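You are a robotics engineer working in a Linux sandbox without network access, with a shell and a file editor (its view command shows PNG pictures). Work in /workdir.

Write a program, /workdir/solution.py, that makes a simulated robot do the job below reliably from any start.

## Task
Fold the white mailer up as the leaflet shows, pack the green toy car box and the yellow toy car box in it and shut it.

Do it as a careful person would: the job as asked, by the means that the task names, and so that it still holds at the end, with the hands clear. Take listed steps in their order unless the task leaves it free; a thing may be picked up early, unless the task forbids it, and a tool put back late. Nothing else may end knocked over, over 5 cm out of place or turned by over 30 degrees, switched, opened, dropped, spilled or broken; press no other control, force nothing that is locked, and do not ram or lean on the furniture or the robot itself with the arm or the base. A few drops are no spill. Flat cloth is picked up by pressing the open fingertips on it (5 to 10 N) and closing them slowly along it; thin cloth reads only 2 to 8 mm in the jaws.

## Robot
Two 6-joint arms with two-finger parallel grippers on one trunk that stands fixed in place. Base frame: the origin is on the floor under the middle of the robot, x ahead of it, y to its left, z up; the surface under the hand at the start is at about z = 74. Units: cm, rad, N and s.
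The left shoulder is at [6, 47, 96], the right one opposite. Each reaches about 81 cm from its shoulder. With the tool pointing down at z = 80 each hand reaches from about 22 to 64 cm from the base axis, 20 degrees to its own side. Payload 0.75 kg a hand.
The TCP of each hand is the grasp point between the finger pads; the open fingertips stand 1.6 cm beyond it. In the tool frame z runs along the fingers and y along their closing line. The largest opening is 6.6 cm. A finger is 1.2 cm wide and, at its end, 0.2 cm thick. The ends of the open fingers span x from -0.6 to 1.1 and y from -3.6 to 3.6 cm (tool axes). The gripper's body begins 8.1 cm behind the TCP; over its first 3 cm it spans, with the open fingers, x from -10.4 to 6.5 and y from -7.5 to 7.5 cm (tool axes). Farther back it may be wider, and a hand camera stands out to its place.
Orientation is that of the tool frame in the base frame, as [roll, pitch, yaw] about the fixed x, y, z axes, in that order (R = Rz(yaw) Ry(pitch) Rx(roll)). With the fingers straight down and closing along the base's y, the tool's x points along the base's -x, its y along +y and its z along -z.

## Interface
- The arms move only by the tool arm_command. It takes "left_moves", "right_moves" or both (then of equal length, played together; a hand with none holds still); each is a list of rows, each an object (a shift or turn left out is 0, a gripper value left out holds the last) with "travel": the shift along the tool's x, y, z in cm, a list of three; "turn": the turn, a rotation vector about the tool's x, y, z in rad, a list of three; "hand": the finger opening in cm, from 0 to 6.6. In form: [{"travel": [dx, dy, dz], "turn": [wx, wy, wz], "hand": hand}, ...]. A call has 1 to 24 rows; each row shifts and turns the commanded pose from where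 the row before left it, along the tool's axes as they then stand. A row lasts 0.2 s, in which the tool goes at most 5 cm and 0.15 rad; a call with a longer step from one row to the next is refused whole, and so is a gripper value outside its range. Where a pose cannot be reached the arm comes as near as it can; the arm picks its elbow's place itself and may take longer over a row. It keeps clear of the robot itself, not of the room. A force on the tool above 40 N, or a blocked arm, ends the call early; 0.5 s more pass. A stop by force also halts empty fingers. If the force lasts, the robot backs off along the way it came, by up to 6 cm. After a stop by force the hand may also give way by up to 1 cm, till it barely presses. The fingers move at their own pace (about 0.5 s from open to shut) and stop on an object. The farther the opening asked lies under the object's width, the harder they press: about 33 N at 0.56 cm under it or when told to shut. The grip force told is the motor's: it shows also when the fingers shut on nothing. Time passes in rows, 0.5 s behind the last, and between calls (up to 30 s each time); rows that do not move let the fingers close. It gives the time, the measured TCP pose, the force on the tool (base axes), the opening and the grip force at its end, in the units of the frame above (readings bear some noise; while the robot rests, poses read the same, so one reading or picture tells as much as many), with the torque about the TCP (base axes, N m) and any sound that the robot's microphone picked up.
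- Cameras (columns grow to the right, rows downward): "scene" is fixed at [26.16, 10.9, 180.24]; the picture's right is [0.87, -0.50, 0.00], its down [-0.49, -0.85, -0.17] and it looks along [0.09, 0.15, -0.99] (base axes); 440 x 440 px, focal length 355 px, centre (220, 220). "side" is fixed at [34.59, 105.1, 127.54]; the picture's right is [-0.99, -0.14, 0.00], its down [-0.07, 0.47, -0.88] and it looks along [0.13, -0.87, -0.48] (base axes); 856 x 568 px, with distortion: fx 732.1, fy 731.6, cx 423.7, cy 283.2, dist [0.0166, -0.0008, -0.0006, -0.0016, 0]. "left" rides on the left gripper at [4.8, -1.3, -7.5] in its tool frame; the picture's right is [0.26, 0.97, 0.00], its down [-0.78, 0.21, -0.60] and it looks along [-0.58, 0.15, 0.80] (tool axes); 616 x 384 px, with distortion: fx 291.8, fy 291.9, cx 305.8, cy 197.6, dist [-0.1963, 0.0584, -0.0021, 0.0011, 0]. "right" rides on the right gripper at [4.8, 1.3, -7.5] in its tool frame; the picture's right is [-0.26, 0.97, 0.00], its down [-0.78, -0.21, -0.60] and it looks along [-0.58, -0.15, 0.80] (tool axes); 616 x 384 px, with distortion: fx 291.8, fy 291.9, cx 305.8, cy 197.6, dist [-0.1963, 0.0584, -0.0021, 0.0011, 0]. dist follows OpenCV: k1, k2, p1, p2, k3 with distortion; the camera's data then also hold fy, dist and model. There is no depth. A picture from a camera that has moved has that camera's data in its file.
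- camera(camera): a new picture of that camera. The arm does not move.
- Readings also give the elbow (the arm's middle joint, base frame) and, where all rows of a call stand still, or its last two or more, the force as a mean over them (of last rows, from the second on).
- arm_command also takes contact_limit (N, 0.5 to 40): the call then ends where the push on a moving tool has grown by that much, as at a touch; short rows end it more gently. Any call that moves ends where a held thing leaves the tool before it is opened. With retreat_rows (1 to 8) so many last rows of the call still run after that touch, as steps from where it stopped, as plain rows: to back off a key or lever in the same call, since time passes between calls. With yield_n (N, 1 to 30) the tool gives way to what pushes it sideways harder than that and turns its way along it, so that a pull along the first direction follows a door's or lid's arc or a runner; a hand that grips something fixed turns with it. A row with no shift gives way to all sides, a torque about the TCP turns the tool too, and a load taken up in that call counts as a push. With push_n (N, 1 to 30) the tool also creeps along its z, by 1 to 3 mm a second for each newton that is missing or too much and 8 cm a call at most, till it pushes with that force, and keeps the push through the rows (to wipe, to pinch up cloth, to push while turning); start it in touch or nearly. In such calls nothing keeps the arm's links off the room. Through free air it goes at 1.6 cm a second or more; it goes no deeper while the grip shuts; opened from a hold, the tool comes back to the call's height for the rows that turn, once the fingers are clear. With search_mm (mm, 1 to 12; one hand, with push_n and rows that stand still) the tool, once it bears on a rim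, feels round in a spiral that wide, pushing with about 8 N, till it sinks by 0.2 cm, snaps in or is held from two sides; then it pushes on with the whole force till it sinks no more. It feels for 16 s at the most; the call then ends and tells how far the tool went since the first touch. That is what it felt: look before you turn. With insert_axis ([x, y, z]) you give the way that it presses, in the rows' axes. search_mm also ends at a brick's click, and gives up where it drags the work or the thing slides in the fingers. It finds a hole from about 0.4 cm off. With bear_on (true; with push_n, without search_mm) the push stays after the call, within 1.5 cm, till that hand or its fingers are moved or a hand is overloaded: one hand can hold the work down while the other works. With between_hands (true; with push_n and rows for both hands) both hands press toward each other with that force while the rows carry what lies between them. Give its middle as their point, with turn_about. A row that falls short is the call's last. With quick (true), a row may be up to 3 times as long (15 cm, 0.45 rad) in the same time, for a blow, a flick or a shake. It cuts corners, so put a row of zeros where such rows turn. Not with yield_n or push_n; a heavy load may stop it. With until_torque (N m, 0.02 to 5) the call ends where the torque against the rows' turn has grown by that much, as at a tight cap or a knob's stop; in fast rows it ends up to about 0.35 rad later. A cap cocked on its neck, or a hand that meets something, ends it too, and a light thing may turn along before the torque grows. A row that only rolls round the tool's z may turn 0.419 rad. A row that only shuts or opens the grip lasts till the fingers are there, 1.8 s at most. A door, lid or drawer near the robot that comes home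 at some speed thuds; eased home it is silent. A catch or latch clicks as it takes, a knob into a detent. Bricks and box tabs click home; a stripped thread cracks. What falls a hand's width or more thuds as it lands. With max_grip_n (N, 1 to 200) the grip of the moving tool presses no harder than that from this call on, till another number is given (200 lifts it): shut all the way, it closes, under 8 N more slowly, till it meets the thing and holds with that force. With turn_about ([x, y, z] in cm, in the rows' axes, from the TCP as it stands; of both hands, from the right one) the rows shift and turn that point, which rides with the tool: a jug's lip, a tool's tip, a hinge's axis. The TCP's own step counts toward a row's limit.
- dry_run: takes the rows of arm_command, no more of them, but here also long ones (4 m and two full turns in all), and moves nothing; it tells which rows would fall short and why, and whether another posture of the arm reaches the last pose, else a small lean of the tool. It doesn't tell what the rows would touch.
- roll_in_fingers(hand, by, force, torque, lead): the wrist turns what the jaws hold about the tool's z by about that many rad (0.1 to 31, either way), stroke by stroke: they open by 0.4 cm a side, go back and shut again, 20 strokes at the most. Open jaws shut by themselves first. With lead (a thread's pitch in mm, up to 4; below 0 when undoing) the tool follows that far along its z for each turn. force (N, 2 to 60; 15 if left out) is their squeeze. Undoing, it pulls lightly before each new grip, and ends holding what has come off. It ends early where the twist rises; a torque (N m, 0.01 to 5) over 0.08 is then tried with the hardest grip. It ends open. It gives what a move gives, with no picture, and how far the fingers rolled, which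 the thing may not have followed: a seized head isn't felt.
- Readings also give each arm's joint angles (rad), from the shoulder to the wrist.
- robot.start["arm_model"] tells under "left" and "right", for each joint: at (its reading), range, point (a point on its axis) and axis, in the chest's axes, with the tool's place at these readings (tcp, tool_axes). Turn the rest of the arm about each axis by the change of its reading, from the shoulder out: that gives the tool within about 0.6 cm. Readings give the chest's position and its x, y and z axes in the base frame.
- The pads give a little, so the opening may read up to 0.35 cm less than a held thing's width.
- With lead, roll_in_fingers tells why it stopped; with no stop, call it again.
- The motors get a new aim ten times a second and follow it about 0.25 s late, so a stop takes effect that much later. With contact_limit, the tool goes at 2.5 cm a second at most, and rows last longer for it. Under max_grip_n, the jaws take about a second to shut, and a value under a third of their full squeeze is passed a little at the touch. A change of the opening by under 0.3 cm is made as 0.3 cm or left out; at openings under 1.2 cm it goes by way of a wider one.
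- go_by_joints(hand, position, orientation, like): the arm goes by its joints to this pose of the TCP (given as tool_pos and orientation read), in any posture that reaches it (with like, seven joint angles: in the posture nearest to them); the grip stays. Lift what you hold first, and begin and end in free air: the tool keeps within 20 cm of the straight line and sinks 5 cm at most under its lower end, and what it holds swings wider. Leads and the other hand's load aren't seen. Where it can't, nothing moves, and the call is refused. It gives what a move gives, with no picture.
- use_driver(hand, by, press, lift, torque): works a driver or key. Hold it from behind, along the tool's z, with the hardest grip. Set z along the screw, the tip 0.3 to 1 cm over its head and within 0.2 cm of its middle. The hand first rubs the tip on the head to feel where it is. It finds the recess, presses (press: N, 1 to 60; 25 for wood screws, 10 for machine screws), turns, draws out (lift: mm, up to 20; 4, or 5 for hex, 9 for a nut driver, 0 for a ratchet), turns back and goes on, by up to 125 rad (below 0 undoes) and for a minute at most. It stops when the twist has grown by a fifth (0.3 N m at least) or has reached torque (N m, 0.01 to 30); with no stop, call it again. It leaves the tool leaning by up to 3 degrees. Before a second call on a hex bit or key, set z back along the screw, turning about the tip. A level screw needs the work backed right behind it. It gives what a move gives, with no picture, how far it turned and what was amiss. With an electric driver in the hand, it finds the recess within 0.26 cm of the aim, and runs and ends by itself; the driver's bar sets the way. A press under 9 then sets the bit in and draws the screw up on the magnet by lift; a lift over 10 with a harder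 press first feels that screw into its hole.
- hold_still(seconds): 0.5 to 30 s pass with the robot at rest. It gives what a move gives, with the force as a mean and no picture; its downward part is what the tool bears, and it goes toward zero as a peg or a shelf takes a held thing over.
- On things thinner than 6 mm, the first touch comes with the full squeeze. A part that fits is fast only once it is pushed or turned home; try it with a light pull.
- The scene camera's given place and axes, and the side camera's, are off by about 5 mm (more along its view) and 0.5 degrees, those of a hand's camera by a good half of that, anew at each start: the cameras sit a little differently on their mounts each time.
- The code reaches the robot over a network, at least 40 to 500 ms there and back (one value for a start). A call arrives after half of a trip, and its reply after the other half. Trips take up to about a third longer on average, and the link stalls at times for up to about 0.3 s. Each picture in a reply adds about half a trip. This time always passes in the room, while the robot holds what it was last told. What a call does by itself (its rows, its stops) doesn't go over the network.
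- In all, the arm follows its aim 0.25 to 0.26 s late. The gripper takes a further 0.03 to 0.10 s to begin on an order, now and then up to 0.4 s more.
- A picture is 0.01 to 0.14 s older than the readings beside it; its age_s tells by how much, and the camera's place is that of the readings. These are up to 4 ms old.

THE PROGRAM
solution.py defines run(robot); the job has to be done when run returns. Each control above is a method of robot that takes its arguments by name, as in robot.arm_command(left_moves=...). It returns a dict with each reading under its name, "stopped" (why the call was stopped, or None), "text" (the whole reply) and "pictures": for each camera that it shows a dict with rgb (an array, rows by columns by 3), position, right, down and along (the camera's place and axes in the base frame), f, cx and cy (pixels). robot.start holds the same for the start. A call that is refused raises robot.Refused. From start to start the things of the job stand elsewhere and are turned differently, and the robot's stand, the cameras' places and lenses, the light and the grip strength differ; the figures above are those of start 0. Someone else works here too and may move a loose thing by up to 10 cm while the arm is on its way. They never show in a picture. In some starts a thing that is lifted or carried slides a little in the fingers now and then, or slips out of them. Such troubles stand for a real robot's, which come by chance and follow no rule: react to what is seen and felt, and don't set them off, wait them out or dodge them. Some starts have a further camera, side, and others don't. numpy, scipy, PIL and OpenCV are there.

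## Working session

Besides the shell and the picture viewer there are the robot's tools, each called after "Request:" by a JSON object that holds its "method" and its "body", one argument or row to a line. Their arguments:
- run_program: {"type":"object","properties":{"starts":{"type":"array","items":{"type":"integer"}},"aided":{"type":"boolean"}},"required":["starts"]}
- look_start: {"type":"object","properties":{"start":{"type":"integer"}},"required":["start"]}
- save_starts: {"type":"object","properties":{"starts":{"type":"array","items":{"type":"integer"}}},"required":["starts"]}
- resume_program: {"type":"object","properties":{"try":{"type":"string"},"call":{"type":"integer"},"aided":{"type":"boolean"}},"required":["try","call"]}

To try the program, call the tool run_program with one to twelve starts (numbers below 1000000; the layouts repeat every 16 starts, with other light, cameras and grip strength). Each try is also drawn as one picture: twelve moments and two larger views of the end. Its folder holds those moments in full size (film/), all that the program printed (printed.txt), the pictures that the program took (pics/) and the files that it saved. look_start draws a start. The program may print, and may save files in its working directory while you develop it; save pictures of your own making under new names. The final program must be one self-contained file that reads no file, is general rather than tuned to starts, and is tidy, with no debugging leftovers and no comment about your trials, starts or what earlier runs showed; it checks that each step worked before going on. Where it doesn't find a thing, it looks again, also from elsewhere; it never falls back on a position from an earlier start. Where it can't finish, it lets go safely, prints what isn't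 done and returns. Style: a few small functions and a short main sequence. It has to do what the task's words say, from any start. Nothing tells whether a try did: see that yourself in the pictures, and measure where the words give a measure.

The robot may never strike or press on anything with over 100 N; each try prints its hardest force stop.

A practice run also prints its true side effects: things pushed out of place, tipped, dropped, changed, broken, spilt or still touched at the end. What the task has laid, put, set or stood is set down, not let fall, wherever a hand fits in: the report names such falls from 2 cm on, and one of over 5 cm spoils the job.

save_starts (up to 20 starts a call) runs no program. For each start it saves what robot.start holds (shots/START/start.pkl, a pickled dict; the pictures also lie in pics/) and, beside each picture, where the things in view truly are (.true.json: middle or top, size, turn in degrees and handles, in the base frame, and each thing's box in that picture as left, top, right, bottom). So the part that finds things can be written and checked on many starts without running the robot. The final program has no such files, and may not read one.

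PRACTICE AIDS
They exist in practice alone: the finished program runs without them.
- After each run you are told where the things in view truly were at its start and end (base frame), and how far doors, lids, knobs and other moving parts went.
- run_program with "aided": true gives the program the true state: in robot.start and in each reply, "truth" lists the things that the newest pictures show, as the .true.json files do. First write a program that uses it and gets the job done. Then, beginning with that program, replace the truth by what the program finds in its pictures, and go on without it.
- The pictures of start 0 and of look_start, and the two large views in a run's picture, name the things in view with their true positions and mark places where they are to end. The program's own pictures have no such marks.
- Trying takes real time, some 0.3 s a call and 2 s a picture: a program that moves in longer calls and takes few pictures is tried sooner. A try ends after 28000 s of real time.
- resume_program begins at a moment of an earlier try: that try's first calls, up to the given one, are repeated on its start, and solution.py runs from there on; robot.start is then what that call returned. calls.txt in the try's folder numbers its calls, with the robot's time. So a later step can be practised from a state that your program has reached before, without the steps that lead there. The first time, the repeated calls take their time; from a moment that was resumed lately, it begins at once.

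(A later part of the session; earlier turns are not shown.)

```bash
cd /workdir && ls && ls src dev runs && wc -l src/*.py dev/*.py
```

```text
dev
pics
runs
shots
solution.py
src
start0
view
dev:
__pycache__
bot.py
cal.py
cal2.py
dv.py
flat.py
geom0.py
kin.py
lib.py
mock.py
mont.py
outline.py
startposes.npy
stiff.py
stiff2.py
tr.py

runs:
002_start0
003_start0
004_start0
005_start0
006_start0
007_start0
008_start0
009_start0
010_start14
011_start14
012_start14
013_start14
014_start14
015_start14
016_start14
017_start14
018_start14
019_start14
020_start14
021_start14
022_start14
023_start14
024_start14
025_start14
026_start14
027_start14
028_start14
029_start14

src:
a_core.py
b_model.py
c_fold.py
  299 src/a_core.py
   44 src/b_model.py
  154 src/c_fold.py
  115 dev/bot.py
   13 dev/cal.py
   28 dev/cal2.py
   68 dev/dv.py
   38 dev/flat.py
   28 dev/geom0.py
   46 dev/kin.py
   46 dev/lib.py
   80 dev/mock.py
   19 dev/mont.py
   23 dev/outline.py
   16 dev/stiff.py
    9 dev/stiff2.py
   16 dev/tr.py
 1042 total
```

```bash
cd /workdir && cat src/a_core.py src/b_model.py
```

```text
"""Fold the white mailer, pack the two toy car boxes in it and shut it."""
from collections import namedtuple

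import cv2
import numpy as np
from scipy.ndimage import gaussian_filter, map_coordinates
from scipy.optimize import least_squares
from scipy.spatial.transform import Rotation

TABLE = 74.0
X, Y, Z = np.eye(3)


class Failure(Exception):
    """A step that could not be done."""


# ---------------------------------------------------------------- geometry

def unit(v):
    return np.asarray(v, float) / np.linalg.norm(v)


def turn(axis, degrees):
    return cv2.Rodrigues(np.asarray(axis, float) * np.radians(degrees))[0]


def rotvec(R):
    return Rotation.from_matrix(R).as_rotvec()


def spin(vector):
    return cv2.Rodrigues(np.asarray(vector, float))[0]


def aim(fingers, camera):
    """Tool axes with the fingers along one direction and the hand's camera toward another."""
    z = unit(fingers)
    y = unit(np.cross(z, camera))
    return np.column_stack([np.cross(y, z), y, z])


class Frame:
    """Axes on the table: u to the mailer's right, v to its back, w up; `side` -1 mirrors u."""

    def __init__(self, x, y, yaw, side=1):
        self.place, self.side = np.array([x, y, yaw], float), side
        self.origin = np.array([x, y, TABLE])
        self.axes = turn(Z, yaw) @ np.diag([side, 1.0, 1.0])

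    def __call__(self, point):
        return self.origin + np.asarray(point, float) @ self.axes.T

    def local(self, point):
        return (point - self.origin) @ self.axes

    def seen_by(self, arm):
        """The same axes with u pointing to that arm's side."""
        return Frame(*self.place, arm.side)

    def pose(self, point, fingers, camera, grip=0.0, finger=None, force=None):
        """Fingertips at a point; with `finger`, the one that lies that way is put there."""
        R = aim(self.axes @ fingers, self.axes @ camera)
        tip = self(point)
        if finger is not None:
            tip = tip - R[:, 1] * np.sign(R[:, 1] @ self.axes @ finger) * grip / 2
        return Pose(tip, R, grip, None if force is None else self.axes @ force)


def down(lean, toward=0.0):
    """Direction of fingers whose hand leans by `lean` degrees, to u (toward = 0) or to v (90)."""
    return -turn(Z, toward) @ turn(Y, lean) @ Z


# ---------------------------------------------------------------- arms

SHOULDER = np.array([6.0, -47.0, 96.0])
JOINT_AXES = [Z, Y, Y, Z, Y, Z]
LINKS = np.array([[0, 0, 0], [5.955, 0, 30], [0, 0, 30], [0, 0, 0], [0, 0, 0], [0, 0, 19.97]])
JOINT_LOW = np.array([-3.054, -1.815, 0.035, -3.054, -1.833, -3.054])
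JOINT_HIGH = np.array([3.054, 1.222, 3.107, 3.054, 2.199, 3.054])
POSTURE = np.array([0.8, 0.5, 1.2, 0, 1.5, 0])          # the wrist's usual branch
STIFFNESS = np.array([85, 300, 250, 30, 66, 20.0])      # N m / rad
SAG = np.radians([0, 2.35, 1.4, 3, 5, 0])               # per unit of gravity load
FRICTION = np.radians([0.22, 0, 0.3, 0.13, 0.15, 0.25])
LOAD_FRICTION = np.radians([0, 1.3, 1.0, 0, 0, 0])
TIP = 1.6                                               # fingertips beyond the TCP
OPEN = 6.6

Pose = namedtuple("Pose", "tip R grip force", defaults=(None, None))


def chain(q):
    """TCP pose of the right arm, with the place and axis of each joint."""
    p, R, places, axes = SHOULDER, np.eye(3), [], []
    for angle, axis, link in zip(q, JOINT_AXES, LINKS):
        places.append(p)
        axes.append(R @ axis)
        R = R @ spin(axis * angle)
        p = p + R @ link
    return p, R, np.array(places), np.array(axes)


def solve_chain(p, R, near):
    """Joint angles of the right arm for a TCP pose, in the posture nearest to `near`."""
    wrist = p - R @ LINKS[5] - SHOULDER
    upper, fore, kink = np.linalg.norm(LINKS[1]), LINKS[2, 2], np.arctan2(LINKS[1, 0], LINKS[1, 2])
    bend = np.arccos(np.clip((wrist @ wrist - upper ** 2 - fore ** 2) / (2 * upper * fore), -1, 1))
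    waist = np.arctan2(wrist[1], wrist[0])
    lift = np.arctan2(np.hypot(*wrist[:2]), wrist[2]) - np.arctan2(fore * np.sin(bend), upper + fore * np.cos(bend))
    W = (spin(Z * waist) @ spin(Y * (lift + bend))).T @ R
    roll, pitch, twist = np.arctan2(W[1, 2], W[0, 2]), np.arccos(np.clip(W[2, 2], -1, 1)), np.arctan2(W[2, 1], -W[2, 0])
    options = [np.array([waist, lift - kink, bend + kink, roll + k * np.pi, pitch * (1 - 2 * k), twist + k * np.pi])
               for k in (0, 1)]
    options = [near + (q - near + np.pi) % (2 * np.pi) - np.pi for q in options]
    return min(options, key=lambda q: np.abs(q - near) @ [0, 0, 0, 1, 3, 0.3])


class Arm:
    """One arm: where its fingertips truly are, and what to command to bring them somewhere.

    The left arm is the mirror image of the right one. `offset` holds the errors of the joint
    readings; sag, friction and the wanted push are fed forward through the joints' stiffness.
    """

    def __init__(self, name, reply):
        self.name = name
        self.side = 1 if name == "right" else -1
        self.mirror = np.diag([1.0, self.side, 1.0])
        self.offset = np.zeros(6)
        self.mount = np.zeros(6)
        self.bias = np.zeros(6)
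        self.slip = np.zeros(6)
        self.push = np.zeros(3)
        self.read(reply)
        self.resync()

    def forward(self, q):
        p, R = chain(q)[:2]
        return self.mirror @ p, self.mirror @ R @ self.mirror

    def inverse(self, p, R, near):
        return solve_chain(self.mirror @ p, self.mirror @ R @ self.mirror, near)

    def read(self, reply):
        get = lambda key: np.array(reply[f"{self.name}_{key}"], float)
        self.read_pose = get("tool_pos"), Rotation.from_euler("xyz", get("orientation")).as_matrix()
        self.q = np.delete(get("joint angles"), 2)
        exact = self.inverse(*self.read_pose, self.q)
        if np.abs(exact - self.q).max() < 0.01:
            self.q = exact
        self.force, self.moment = get("contact_force"), get("moment")
        self.width = float(get("width"))

    def true_pose(self, q):
        p, R = self.forward(q + self.offset)
        return Pose(p + TIP * R[:, 2], R)

    @property
    def now(self):
        return self.true_pose(self.q)

    @property
    def goal(self):
        return self.true_pose(self.aimed)

    def joints_for(self, pose, near):
        return self.inverse(pose.tip - TIP * pose.R[:, 2], pose.R, near + self.offset) - self.offset

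    def lead(self, q, slip, push):
        """How far the command has to run ahead of the joints."""
        p, R, places, axes = chain(q)
        lever = lambda point: np.cross(axes, point - places)
        joint = np.arange(6)
        load = -(0.5 * (joint < 2) * lever(places[2])[:, 2] + (joint < 3) * lever(places[3])[:, 2]
                 + np.cross(axes, R @ [-1, 0, 9])[:, 2]) / 100
        torque = lever(p + TIP * R[:, 2]) @ (self.mirror @ push) / 100
        return -SAG * load + slip * (FRICTION + LOAD_FRICTION * np.abs(load)) + torque / STIFFNESS

    def resync(self):
        """Estimate the commanded pose from the readings, as needed after a stopped call."""
        p, R, places, axes = chain(self.q)
        torque = np.cross(axes, p - places) @ (self.mirror @ self.force) / 100
        torque += axes @ (self.side * self.mirror @ self.moment)
        self.aimed, self.slip, self.bias, self.push = self.q, np.zeros(6), np.zeros(6), np.zeros(3)
        self.command = self.q + self.lead(self.q, self.slip, self.push) - torque / STIFFNESS

    def learn(self):
        """In free air, take up what is left between aim and reading."""
        if not self.push.any():
            rest = self.command - self.q - self.lead(self.q, self.slip, self.push)
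            self.bias, self.aimed = np.clip(rest, -0.015, 0.015), self.q

    def row(self, q, grip, push):
        """The next row of arm_command, which brings the joints to q."""
        self.slip = np.clip(self.slip + (q - self.aimed) / 0.0015, -1, 1)
        p0, R0 = self.forward(self.command)
        self.aimed, self.push = q, push
        self.command = q + self.bias + self.lead(q, self.slip, push)
        p1, R1 = self.forward(self.command)
        row = {"travel": (R0.T @ (p1 - p0)).tolist(), "turn": rotvec(R0.T @ R1).tolist()}
        return row if grip is None else dict(row, hand=float(grip))


def within_reach(q, margin=0.05):
    return bool((q > JOINT_LOW + margin).all() and (q < JOINT_HIGH - margin).all() and q[2] > 0.4)


class Rig:
    """Both arms of the robot, moved by way points of their true fingertips."""

    def __init__(self, robot):
        self.robot = robot
        self.left, self.right = Arm("left", robot.start), Arm("right", robot.start)
        self.arms = self.left, self.right
        self.cameras = [name for name in ("scene", "side") if name in robot.start["pictures"]]
        self.heard = ""

    def move(self, ways, speed=15.0, by_joints=False, **options):
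        """Move each arm of `ways` through its poses, the arms keeping step; False if it was cut short."""
        ways = {arm: [way] if isinstance(way, Pose) else list(way) for arm, way in ways.items()}
        tracks = {arm: [(arm.aimed, None, arm.push)] for arm in ways}
        for k in range(max(map(len, ways.values()))):
            legs = {arm: (arm.true_pose(tracks[arm][-1][0]), way[min(k, len(way) - 1)]) for arm, way in ways.items()}
            count = max(self.rows_needed(arm, tracks[arm][-1], *leg, speed, by_joints) for arm, leg in legs.items())
            for arm, (a, b) in legs.items():
                tracks[arm] += self.leg(arm, tracks[arm][-1], a, b, count, by_joints)
        return self.play({arm: track[1:] for arm, track in tracks.items()}, options)

    @staticmethod
    def rows_needed(arm, last, a, b, speed, by_joints):
        q, _, push = last
        rows = max(np.linalg.norm(b.tip - a.tip) / min(0.2 * speed, 3.0), np.linalg.norm(rotvec(a.R.T @ b.R)) / 0.1,
                   np.linalg.norm(push - (0 if b.force is None else b.force)) / 5)
        if by_joints:
            rows = max(rows, np.abs(arm.joints_for(b, POSTURE) - q) @ [17, 17, 14, 9, 9, 9] * 0.7)
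        return max(1, int(np.ceil(rows - 1e-6)))

    @staticmethod
    def leg(arm, last, a, b, count, by_joints):
        q0, _, push0 = last
        push1 = np.zeros(3) if b.force is None else np.asarray(b.force, float)
        q, swing, track = q0, rotvec(a.R.T @ b.R), []
        for t in np.arange(1, count + 1) / count:
            if by_joints:
                q = q0 + t * (arm.joints_for(b, POSTURE) - q0)
            else:
                q = arm.joints_for(Pose(a.tip + t * (b.tip - a.tip), a.R @ spin(t * swing)), q)
            if not within_reach(q):
                raise Failure(f"the {arm.name} arm cannot reach {b.tip.round()} {q.round(2)}")
            track.append((q, b.grip, push0 + t * (push1 - push0)))
        return track

    def play(self, tracks, options):
        for start in range(0, len(next(iter(tracks.values()))), 24):
            moves = {f"{arm.name}_moves": [arm.row(*step) for step in track[start:start + 24]]
                     for arm, track in tracks.items()}
            reply = self.take(self.robot.arm_command(**moves, **options))
            if reply["stopped"] or "out of reach" in reply["text"]:
                for arm in tracks:
                    arm.resync()
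                return False
        for arm in tracks:
            arm.learn()
        return True

    def take(self, reply):
        for arm in self.arms:
            arm.read(reply)
        self.reply = reply
        return reply

    def travel(self, poses, clear=12.0):
        """Rise to `clear` above the table, swing over to the poses and come down to them."""
        high = lambda pose: Pose(np.r_[pose.tip[:2], max(pose.tip[2], TABLE + clear)], pose.R, pose.grip)
        self.move({arm: high(arm.goal) for arm in poses})
        self.move({arm: high(pose) for arm, pose in poses.items()}, by_joints=True)
        self.move(poses)

    def settle(self, poses, tolerance=0.12):
        """Move to poses in free air and correct until the fingertips are there."""
        for _ in range(3):
            poses = {arm: pose for arm, pose in poses.items() if np.linalg.norm(arm.now.tip - pose.tip) > tolerance}
            if poses:
                self.move(poses)

    def insist(self, poses, along=(1, 1, 1), rounds=2, limit=1.5):
        """Against a load, aim beyond the poses by what the fingertips fell short."""
        extra = {arm: np.zeros(3) for arm in poses}
        for _ in range(rounds):
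            for arm, pose in poses.items():
                extra[arm] = np.clip(extra[arm] + (pose.tip - arm.now.tip) * along, -limit, limit)
            self.move({arm: pose._replace(tip=pose.tip + extra[arm]) for arm, pose in poses.items()}, speed=3)

    def grip(self, arm, width, **options):
        self.take(self.robot.arm_command(**{f"{arm.name}_moves": [{"hand": width}]}, **options))

    def look(self, camera):
        return self.robot.camera(camera=camera)["pictures"][camera]


# ---------------------------------------------------------------- the mailer

CARD = 0.28
Panel = namedtuple("Panel", "parent hinge out outline")


def cut_pattern():
    """Each panel of the flat blank: what it hangs on, where, which way it lies, and its outline."""
    both = lambda half: half + [(-u, v) for u, v in half[::-1]]
    along = lambda half: half + [(u, -v) for u, v in half[::-1]]
    ear = [(8.49, 5.6), (12.92, 5.6), (13.4, 6.05), (13.4, 9.62), (10.9, 11.04), (8.49, 11.2)]
    panels = {
        "base": Panel(None, 0, X, both([(8.83, -5.4), (8.83, 5.4)])),
        "front wall": Panel("base", 5.4, -Y, both([(0.55, -10.5), (1.08, -11.41), (8.49, -11.41), (8.49, -5.4)])),
        "back wall": Panel("base", 5.4, Y, both([(8.49, 5.4), (8.49, 11.5)])),
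        "lid": Panel("back wall", 11.5, Y, both([(7.7, 11.5), (7.7, 21.9)])),
        "tuck": Panel("lid", 21.9, Y, both([(7.24, 21.9), (7.24, 25.4), (6.94, 26.32), (6.24, 27.09), (5.25, 27.43)])),
    }
    for hand, side in (("right", 1), ("left", -1)):
        for name, parent, hinge, outline in [
            ("front ear", "front wall", 8.49, [(u, -v) for u, v in ear]),
            ("back ear", "back wall", 8.49, ear),
            ("wing", "lid", 7.7, [(7.7, 11.7), (9.0, 11.95), (10.3, 12.8), (11.6, 14.2), (12.86, 16.15), (12.86, 19.42), (7.7, 21.22)]),
            ("outer wall", "base", 8.83, along([(8.83, 5.49), (14.95, 5.49)])),
            ("wall top", f"{hand} outer wall", 14.95, along([(14.95, 5.09), (15.61, 5.06)])),
            ("inner wall", f"{hand} wall top", 15.61, along([(15.61, 5.06), (21.31, 4.78), (21.31, 3.7), (21.6, 3.6), (21.6, 1.9), (21.31, 1.8)])),
        ]:
            panels[f"{hand} {name}"] = Panel(parent, hinge, side * X, [(side * u, v) for u, v in outline])
    return panels


PANELS = cut_pattern()


def place_panels(folds):
    """Rotation and shift of each panel in the mailer's axes, for fold angles in degrees."""
    placed = {"base": (np.eye(3), np.zeros(3))}
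    for name, panel in list(PANELS.items())[1:]:
        R, shift = placed[panel.parent]
        pivot, fold = panel.hinge * panel.out + CARD / 2 * Z, turn(np.cross(panel.out, Z), folds.get(name, 0.0))
        placed[name] = R @ fold, shift + R @ (pivot - fold @ pivot)
    return placed
```

```bash
cd /workdir && cat src/c_fold.py dev/dv.py solution.py
```

```text
# ---------------------------------------------------------------- folding



class Crease(namedtuple("Crease", "at out up length")):
    """A fold line through `at`; its flap lies along `out` and folds toward `up`."""

    def along(self, angle):
        return np.cos(np.radians(angle)) * self.out + np.sin(np.radians(angle)) * self.up

    def point(self, angle, radius, behind=0.0):
        return self.at + radius * self.along(angle) - behind * self.along(angle + 90)

    def resistance(self, angle, radius):
        """The push that holds the flap at an angle."""
        bend = np.radians(min(angle, 17 + (angle - 17) / 3))
        return 1.5 * self.length * bend / radius * self.along(angle + 90)


def steps(start, end, step=10):
    return np.linspace(start, end, int(np.ceil(abs(end - start) / step)) + 1)[1:]


def ramp(x, xs, ys):
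    return float(np.interp(x, xs, ys))


class Holder:
    """Shut fingers that pin the card to the table and push back against the other hand."""

    def __init__(self, rig, arm, frame, u, v, lean=35, toward=0, push=22.0, camera=-Y):
        self.rig, self.arm = rig, arm
        at = lambda w, force=None: frame.seen_by(arm).pose([u, v, w], down(lean, toward), camera, force=force)
        self.pose = at(CARD + 0.05, -push * Z)
        rig.travel({arm: at(1.2)}, clear=5)
        rig.move({arm: self.pose}, speed=2)

    def against(self, arm, path, speed):
        back = lambda pose: self.pose.force - (0 if pose.force is None else 0.7 * pose.force * [1, 1, 0])
        self.rig.move({arm: path, self.arm: [self.pose._replace(force=back(pose)) for pose in path]}, speed=speed)

    def leave(self):
        tip, R = self.arm.now[:2]
        self.rig.move({self.arm: [Pose(tip + 0.3 * Z, R), Pose(tip + 2 * Z - 11 * unit(R[:, 2] * [1, 1, 0]), R)]})


def catch_edge(rig, arm, holder, side, at, crease, width, preload=8.0):
    """Set one open finger on the table and draw it against a flap's free edge; gives the crease as felt."""
    foot = crease.at * [1, 1, 0] + width * crease.out
    felt = lambda: side.local(arm.now.tip) - side.local(at(foot).tip)
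    rig.travel({arm: at(foot + 0.9 * crease.out + 3 * Z)}, clear=8)
    rig.move({arm: at(foot + 0.9 * crease.out + 0.8 * Z)}, speed=5)
    rig.move({arm: at(foot + 0.9 * crease.out, -4 * Z)}, speed=2)
    floor = felt()[2] * Z
    print('floor', felt())
    holder.against(arm, [at(foot + floor + (1 - t) * 0.9 * crease.out, -t * preload * crease.out - 2.5 * Z)
                         for t in np.linspace(0.2, 1, 5)], speed=3)
    print('edge', felt())
    return crease._replace(at=crease.at + floor + (felt() @ crease.out) * crease.out)


def flick(rig, arm, holder, at, crease, width, preload=8.0):
    """Carry the caught edge up by friction and let it go, so that the flap stands off the table."""
    path = [at(crease.point(a, width - 0.1, 0.1), -preload * crease.along(a)) for a in (12, 30, 48, 62)]
    holder.against(arm, path, speed=12)
    holder.against(arm, [at(crease.point(62, width + 0.5)), at(crease.point(35, width + 1.5))], speed=8)


def push_path(at, crease, width, start, end, reach=1.5):
    """The finger gets in behind a flap that stands off the table and pushes it on."""
    path = []
    for angle in steps(start, end):
        radius = width - ramp(angle, [0, 50], [0.1, reach])
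        force = crease.resistance(angle, radius) - ramp(angle, [10, 50], [4, 0]) * crease.along(angle)
        path.append(at(crease.point(angle, radius, 0.14), force, angle))
    return path


def fold_front_wall(rig, frame, angle=162):
    arm, width = rig.right, 6.01
    side = frame.seen_by(arm)
    holder = Holder(rig, rig.left, frame, -0.5, 4, 42)
    at = lambda point, force=None, a=0: side.pose(point, down(ramp(a, [30, 120], [9, 24]), -90), X, OPEN, -Y, force)
    wall = catch_edge(rig, arm, holder, side, at, Crease(np.array([4, -5.4, 0.14]), -Y, Z, 17), width)
    flick(rig, arm, holder, at, wall, width)
    rig.truth('right')
    rig.move({arm: [at(wall.point(15, width + 1.2)), at(wall.point(3, width + 0.9))]}, speed=6)
    path = push_path(at, wall, width, 0, angle)
    holder.against(arm, [at(wall.point(3, width), 3 * Y)] + path, speed=6)
    rig.insist({arm: path[-1]})
    rig.truth('right')
    holder.against(arm, push_path(at, wall, width, angle, 110) + [at(wall.point(80, r), a=100) for r in (4.5, 9)], speed=8)
    holder.leave()


def fold_back_wall(rig, frame, angle=168):
    """Raise the back wall by its ear, which is flicked up and taken between the jaws."""
    arm = rig.right
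    side = frame.seen_by(arm)
    holder = Holder(rig, rig.left, frame, 1, 8.4, 40)
    at = lambda point, force=None: side.pose(point, down(15), -Y, OPEN, X, force)
    ear = catch_edge(rig, arm, holder, side, at, Crease(np.array([8.49, 8.4, 0.14]), X, Z, 5.6), 4.91, 9)
    flick(rig, arm, holder, at, ear, 4.91, 9)
    rig.truth('right')
    wall = Crease(np.array([ear.at[0], 5.4, ear.at[2]]), Y, Z, 17)

    def handle(a, grip=0.0, shift=0 * X, force=None):
        bend, slant = (ramp(a, [0, 45, 90, 120, 150], ys) for ys in ([50, 36, 4, -27, -49], [0, 22, 33, 21, -3]))
        flap, held = (Crease(wall.point(b, 4.2), X, wall.along(b + 90), 5.6) for b in (a, min(a, 150)))
        upright = wall.along(min(a, 150))
        fingers = -np.cos(np.radians(slant)) * held.along(bend) - np.sin(np.radians(slant)) * upright
        return side.pose(flap.point(bend, 1.7, 0.14) + shift, fingers, -upright, grip, held.along(bend - 90), force)

    def turned(start, end, press):
        force = lambda a: wall.resistance(a, 4.2) - ramp(a, [50, 90, 120, 153], press) * wall.along(a)
        return [handle(a, force=force(a)) for a in steps(start, end)]

    rig.move({arm: [handle(0, 4, 4.6 * X + Z - 0.8 * Y), handle(0, 4, 4.4 * X - 1.1 * Z - 0.8 * Y)]}, speed=8)
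    holder.against(arm, [handle(0, 4, 1.8 * X - 1.1 * Z - 0.6 * Y), handle(0, 4), handle(0, 1.3)], speed=4)
    rig.grip(arm, 0, max_grip_n=25)
    holder.leave()
    holder = Holder(rig, rig.left, frame, 2, -2.3, 42, push=25, camera=Y)
    holder.against(arm, turned(0, 85, [2, 2, 2, 2]) + [handle(a) for a in steps(85, 45)], speed=6)
    holder.leave()
    holder = Holder(rig, rig.left, frame, 14.2, -1, 42, push=25)
    path = turned(45, angle, [3, 12, 9, 2])
    holder.against(arm, path, speed=6)
    rig.insist({arm: path[-1]})
    rig.show(arm); print(frame.local(path[-1].tip)); rig.truth('right','side')
    holder.against(arm, [handle(a) for a in steps(angle, 88)], speed=6)
    rig.grip(arm, 2.5, max_grip_n=200)
    rig.move({arm: [handle(88, 2.5, 6 * X + 2 * Z)]})
    holder.leave()


def fold_ear(rig, arm, holder, frame, end, angle=158):
    """Sweep the front (end = -1) or back (1) ear in with shut fingers, low enough to pass under the lid's wing."""
    side = frame.seen_by(arm)
    ear = Crease(np.array([8.49, 5.6 * end, 1.6]), X, -end * Y, 5.6)

    def at(a, shift=0 * X):
        radius = ramp(a, [60, 130], [3.7, 3.0])
        fingers = down(50, ramp(a, [60, 140], [0, -12 * end]))
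        return side.pose(ear.point(a, radius, 0.5) + shift, fingers, X, force=ear.resistance(max(a, 0), radius))

    path = [at(a) for a in steps(-80, angle, 15)]
    rig.travel({arm: at(-65, 6 * X + 3 * Z)}, clear=8)
    holder.against(arm, path, speed=8)
    rig.insist({arm: path[-1]})
    rig.show(arm); rig.truth(arm.name)
    holder.against(arm, path[-2:-7:-1] + [at(70, 7 * X + 3 * Z)._replace(force=None)], speed=8)
    rig.truth(arm.name)
"""dev helpers on top of src/*.py"""
import sys,os,re,pickle,glob
for _f in sorted(glob.glob('/workdir/src/[a-y]_*.py')): exec(compile(open(_f).read(),_f,'exec'))
np.set_printoptions(precision=2,suppress=True,linewidth=200)
DOWN=np.diag([-1.,1,-1])
class Counter:
    def __init__(s,robot): s.r=robot; s.n=0; s.start=robot.start; s.Refused=robot.Refused
    def __getattr__(s,k):
        f=getattr(s.r,k)
        def g(**kw):
            r=f(**kw); s.n+=1
            if 'truth' in r and r.get('pictures'): s.truth=r['truth']
            with open('log.pkl','ab') as o: pickle.dump(dict(n=s.n,kind=k,kw=kw,r=r),o)
            t=r.get('text','')
            extra=[l[:110] for l in t.split('\n') if l and not re.match(r'(t:|left_|right_|chest|stops so|left joints|right joints)',l)] if k!='camera' else []
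            if extra: print(s.n,'>>',extra)
            if STRICT[0] and r.get('stopped'): raise SystemExit('stopped')
            return r
        return g
class Dev(Rig):
    def __init__(s,robot,resume=None):
        c=Counter(robot); s.mem={}
        if resume:
            st=pickle.load(open(glob.glob(f'/workdir/runs/{resume[0]}*')[0]+f'/state/{resume[1]}.pkl','rb'))
            c.n=st['n']; c.start=st['start']; Rig.__init__(s,c); s.mem=st['mem']
            for a in s.arms: a.__dict__.update(st[a.name])
        else: Rig.__init__(s,c)
        s.start={k:v for k,v in c.start.items()}
        os.makedirs('state',exist_ok=True)
    def mark(s,name):
        s.take(s.robot.hold_still(seconds=0.5))
        pickle.dump(dict(n=s.robot.n,start=s.start,mem=s.mem,left=s.left.__dict__,right=s.right.__dict__),open(f'state/{name}.pkl','wb'))
        print('MARK',name,'call',s.robot.n)
    def truth(s,*cams,tag='',quiet=False):
        T={}
        for c in cams or ('scene',):
            s.look(c); T.update({t['name'].replace('white mailer ',''):t for t in s.robot.truth})
        m=T.get('white mailer',{})
        if 'centre' in m:
            yaw=m['yaw']
            for k in('front wall','back wall','left outer wall','right outer wall'):
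                if k in T: a=np.degrees(np.arctan2(T[k]['axis'][1],T[k]['axis'][0])); yaw=(m['yaw']*2+(a-m['yaw']+45)%90-45)/2; break
            s.mem['F']=Frame(*m['centre'][:2],yaw)
        if not quiet: print(s.robot.n,tag,'T',m.get('centre'),m.get('yaw'),m.get('tilt') or '',' '.join(''.join(w[0] for w in k.split())+':%.0f'%t['now'] for k,t in sorted(T.items()) if 'now' in t and abs(t['now'])>0.5))
        return T
    def show(s,arm,tag='',F=None):
        p=arm.now.tip
        F=F or s.mem['F']; print(s.robot.n,tag,arm.name[0],'tip',F.local(p),'F',(arm.force@F.axes).round(0),'w',arm.width)
def readlog(run):
    L=[]
    with open(sorted(glob.glob(f'/workdir/runs/{run}*'))[-1]+'/log.pkl','rb') as f:
        while True:
            try: L.append(pickle.load(f))
            except EOFError: return L
MOCK=[0]; STRICT=[0]
import json
sys.path.insert(0,'/workdir/dev')
import lib as _lib
def tfolds(T):
    if isinstance(T,list): T={t['name'].replace('white mailer ',''):t for t in T}
    return {k.replace('lid wing','wing').replace('tuck flap','tuck'):t['now'] for k,t in T.items() if 'now' in t}
def overlay(pic,F,folds,col=(0,0,255),im=None,s=2):
    if im is None: im=cv2.resize(np.array(pic['rgb'])[...,::-1].copy(),None,fx=s,fy=s,interpolation=cv2.INTER_CUBIC)
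    for n,(R,t) in place_panels(folds).items():
        P=np.array([[u,v,.14] for u,v in PANELS[n].outline])@R.T+t
        q=(_lib.project(pic,F(P))+.5)*s-.5
        cv2.polylines(im,[np.clip(q*16,-1e6,1e6).astype('i4')],True,col,1,cv2.LINE_AA,4)
    return im
import sys; sys.path.insert(0,'/workdir/dev')
from dv import *
def run(robot):
    b=Dev(robot,('027','back')); L,R=b.arms
    b.mem['F']=Frame(38.5,5.4,-88)
    for arm,other in((R,L),(L,R)):
        F=b.mem['F']; H=Holder(b,other,F,14,-1,35)
        fold_ear(b,arm,H,F,1); fold_ear(b,arm,H,F,-1); H.leave()
    b.truth('side','scene')
    b.mark('ears')
```

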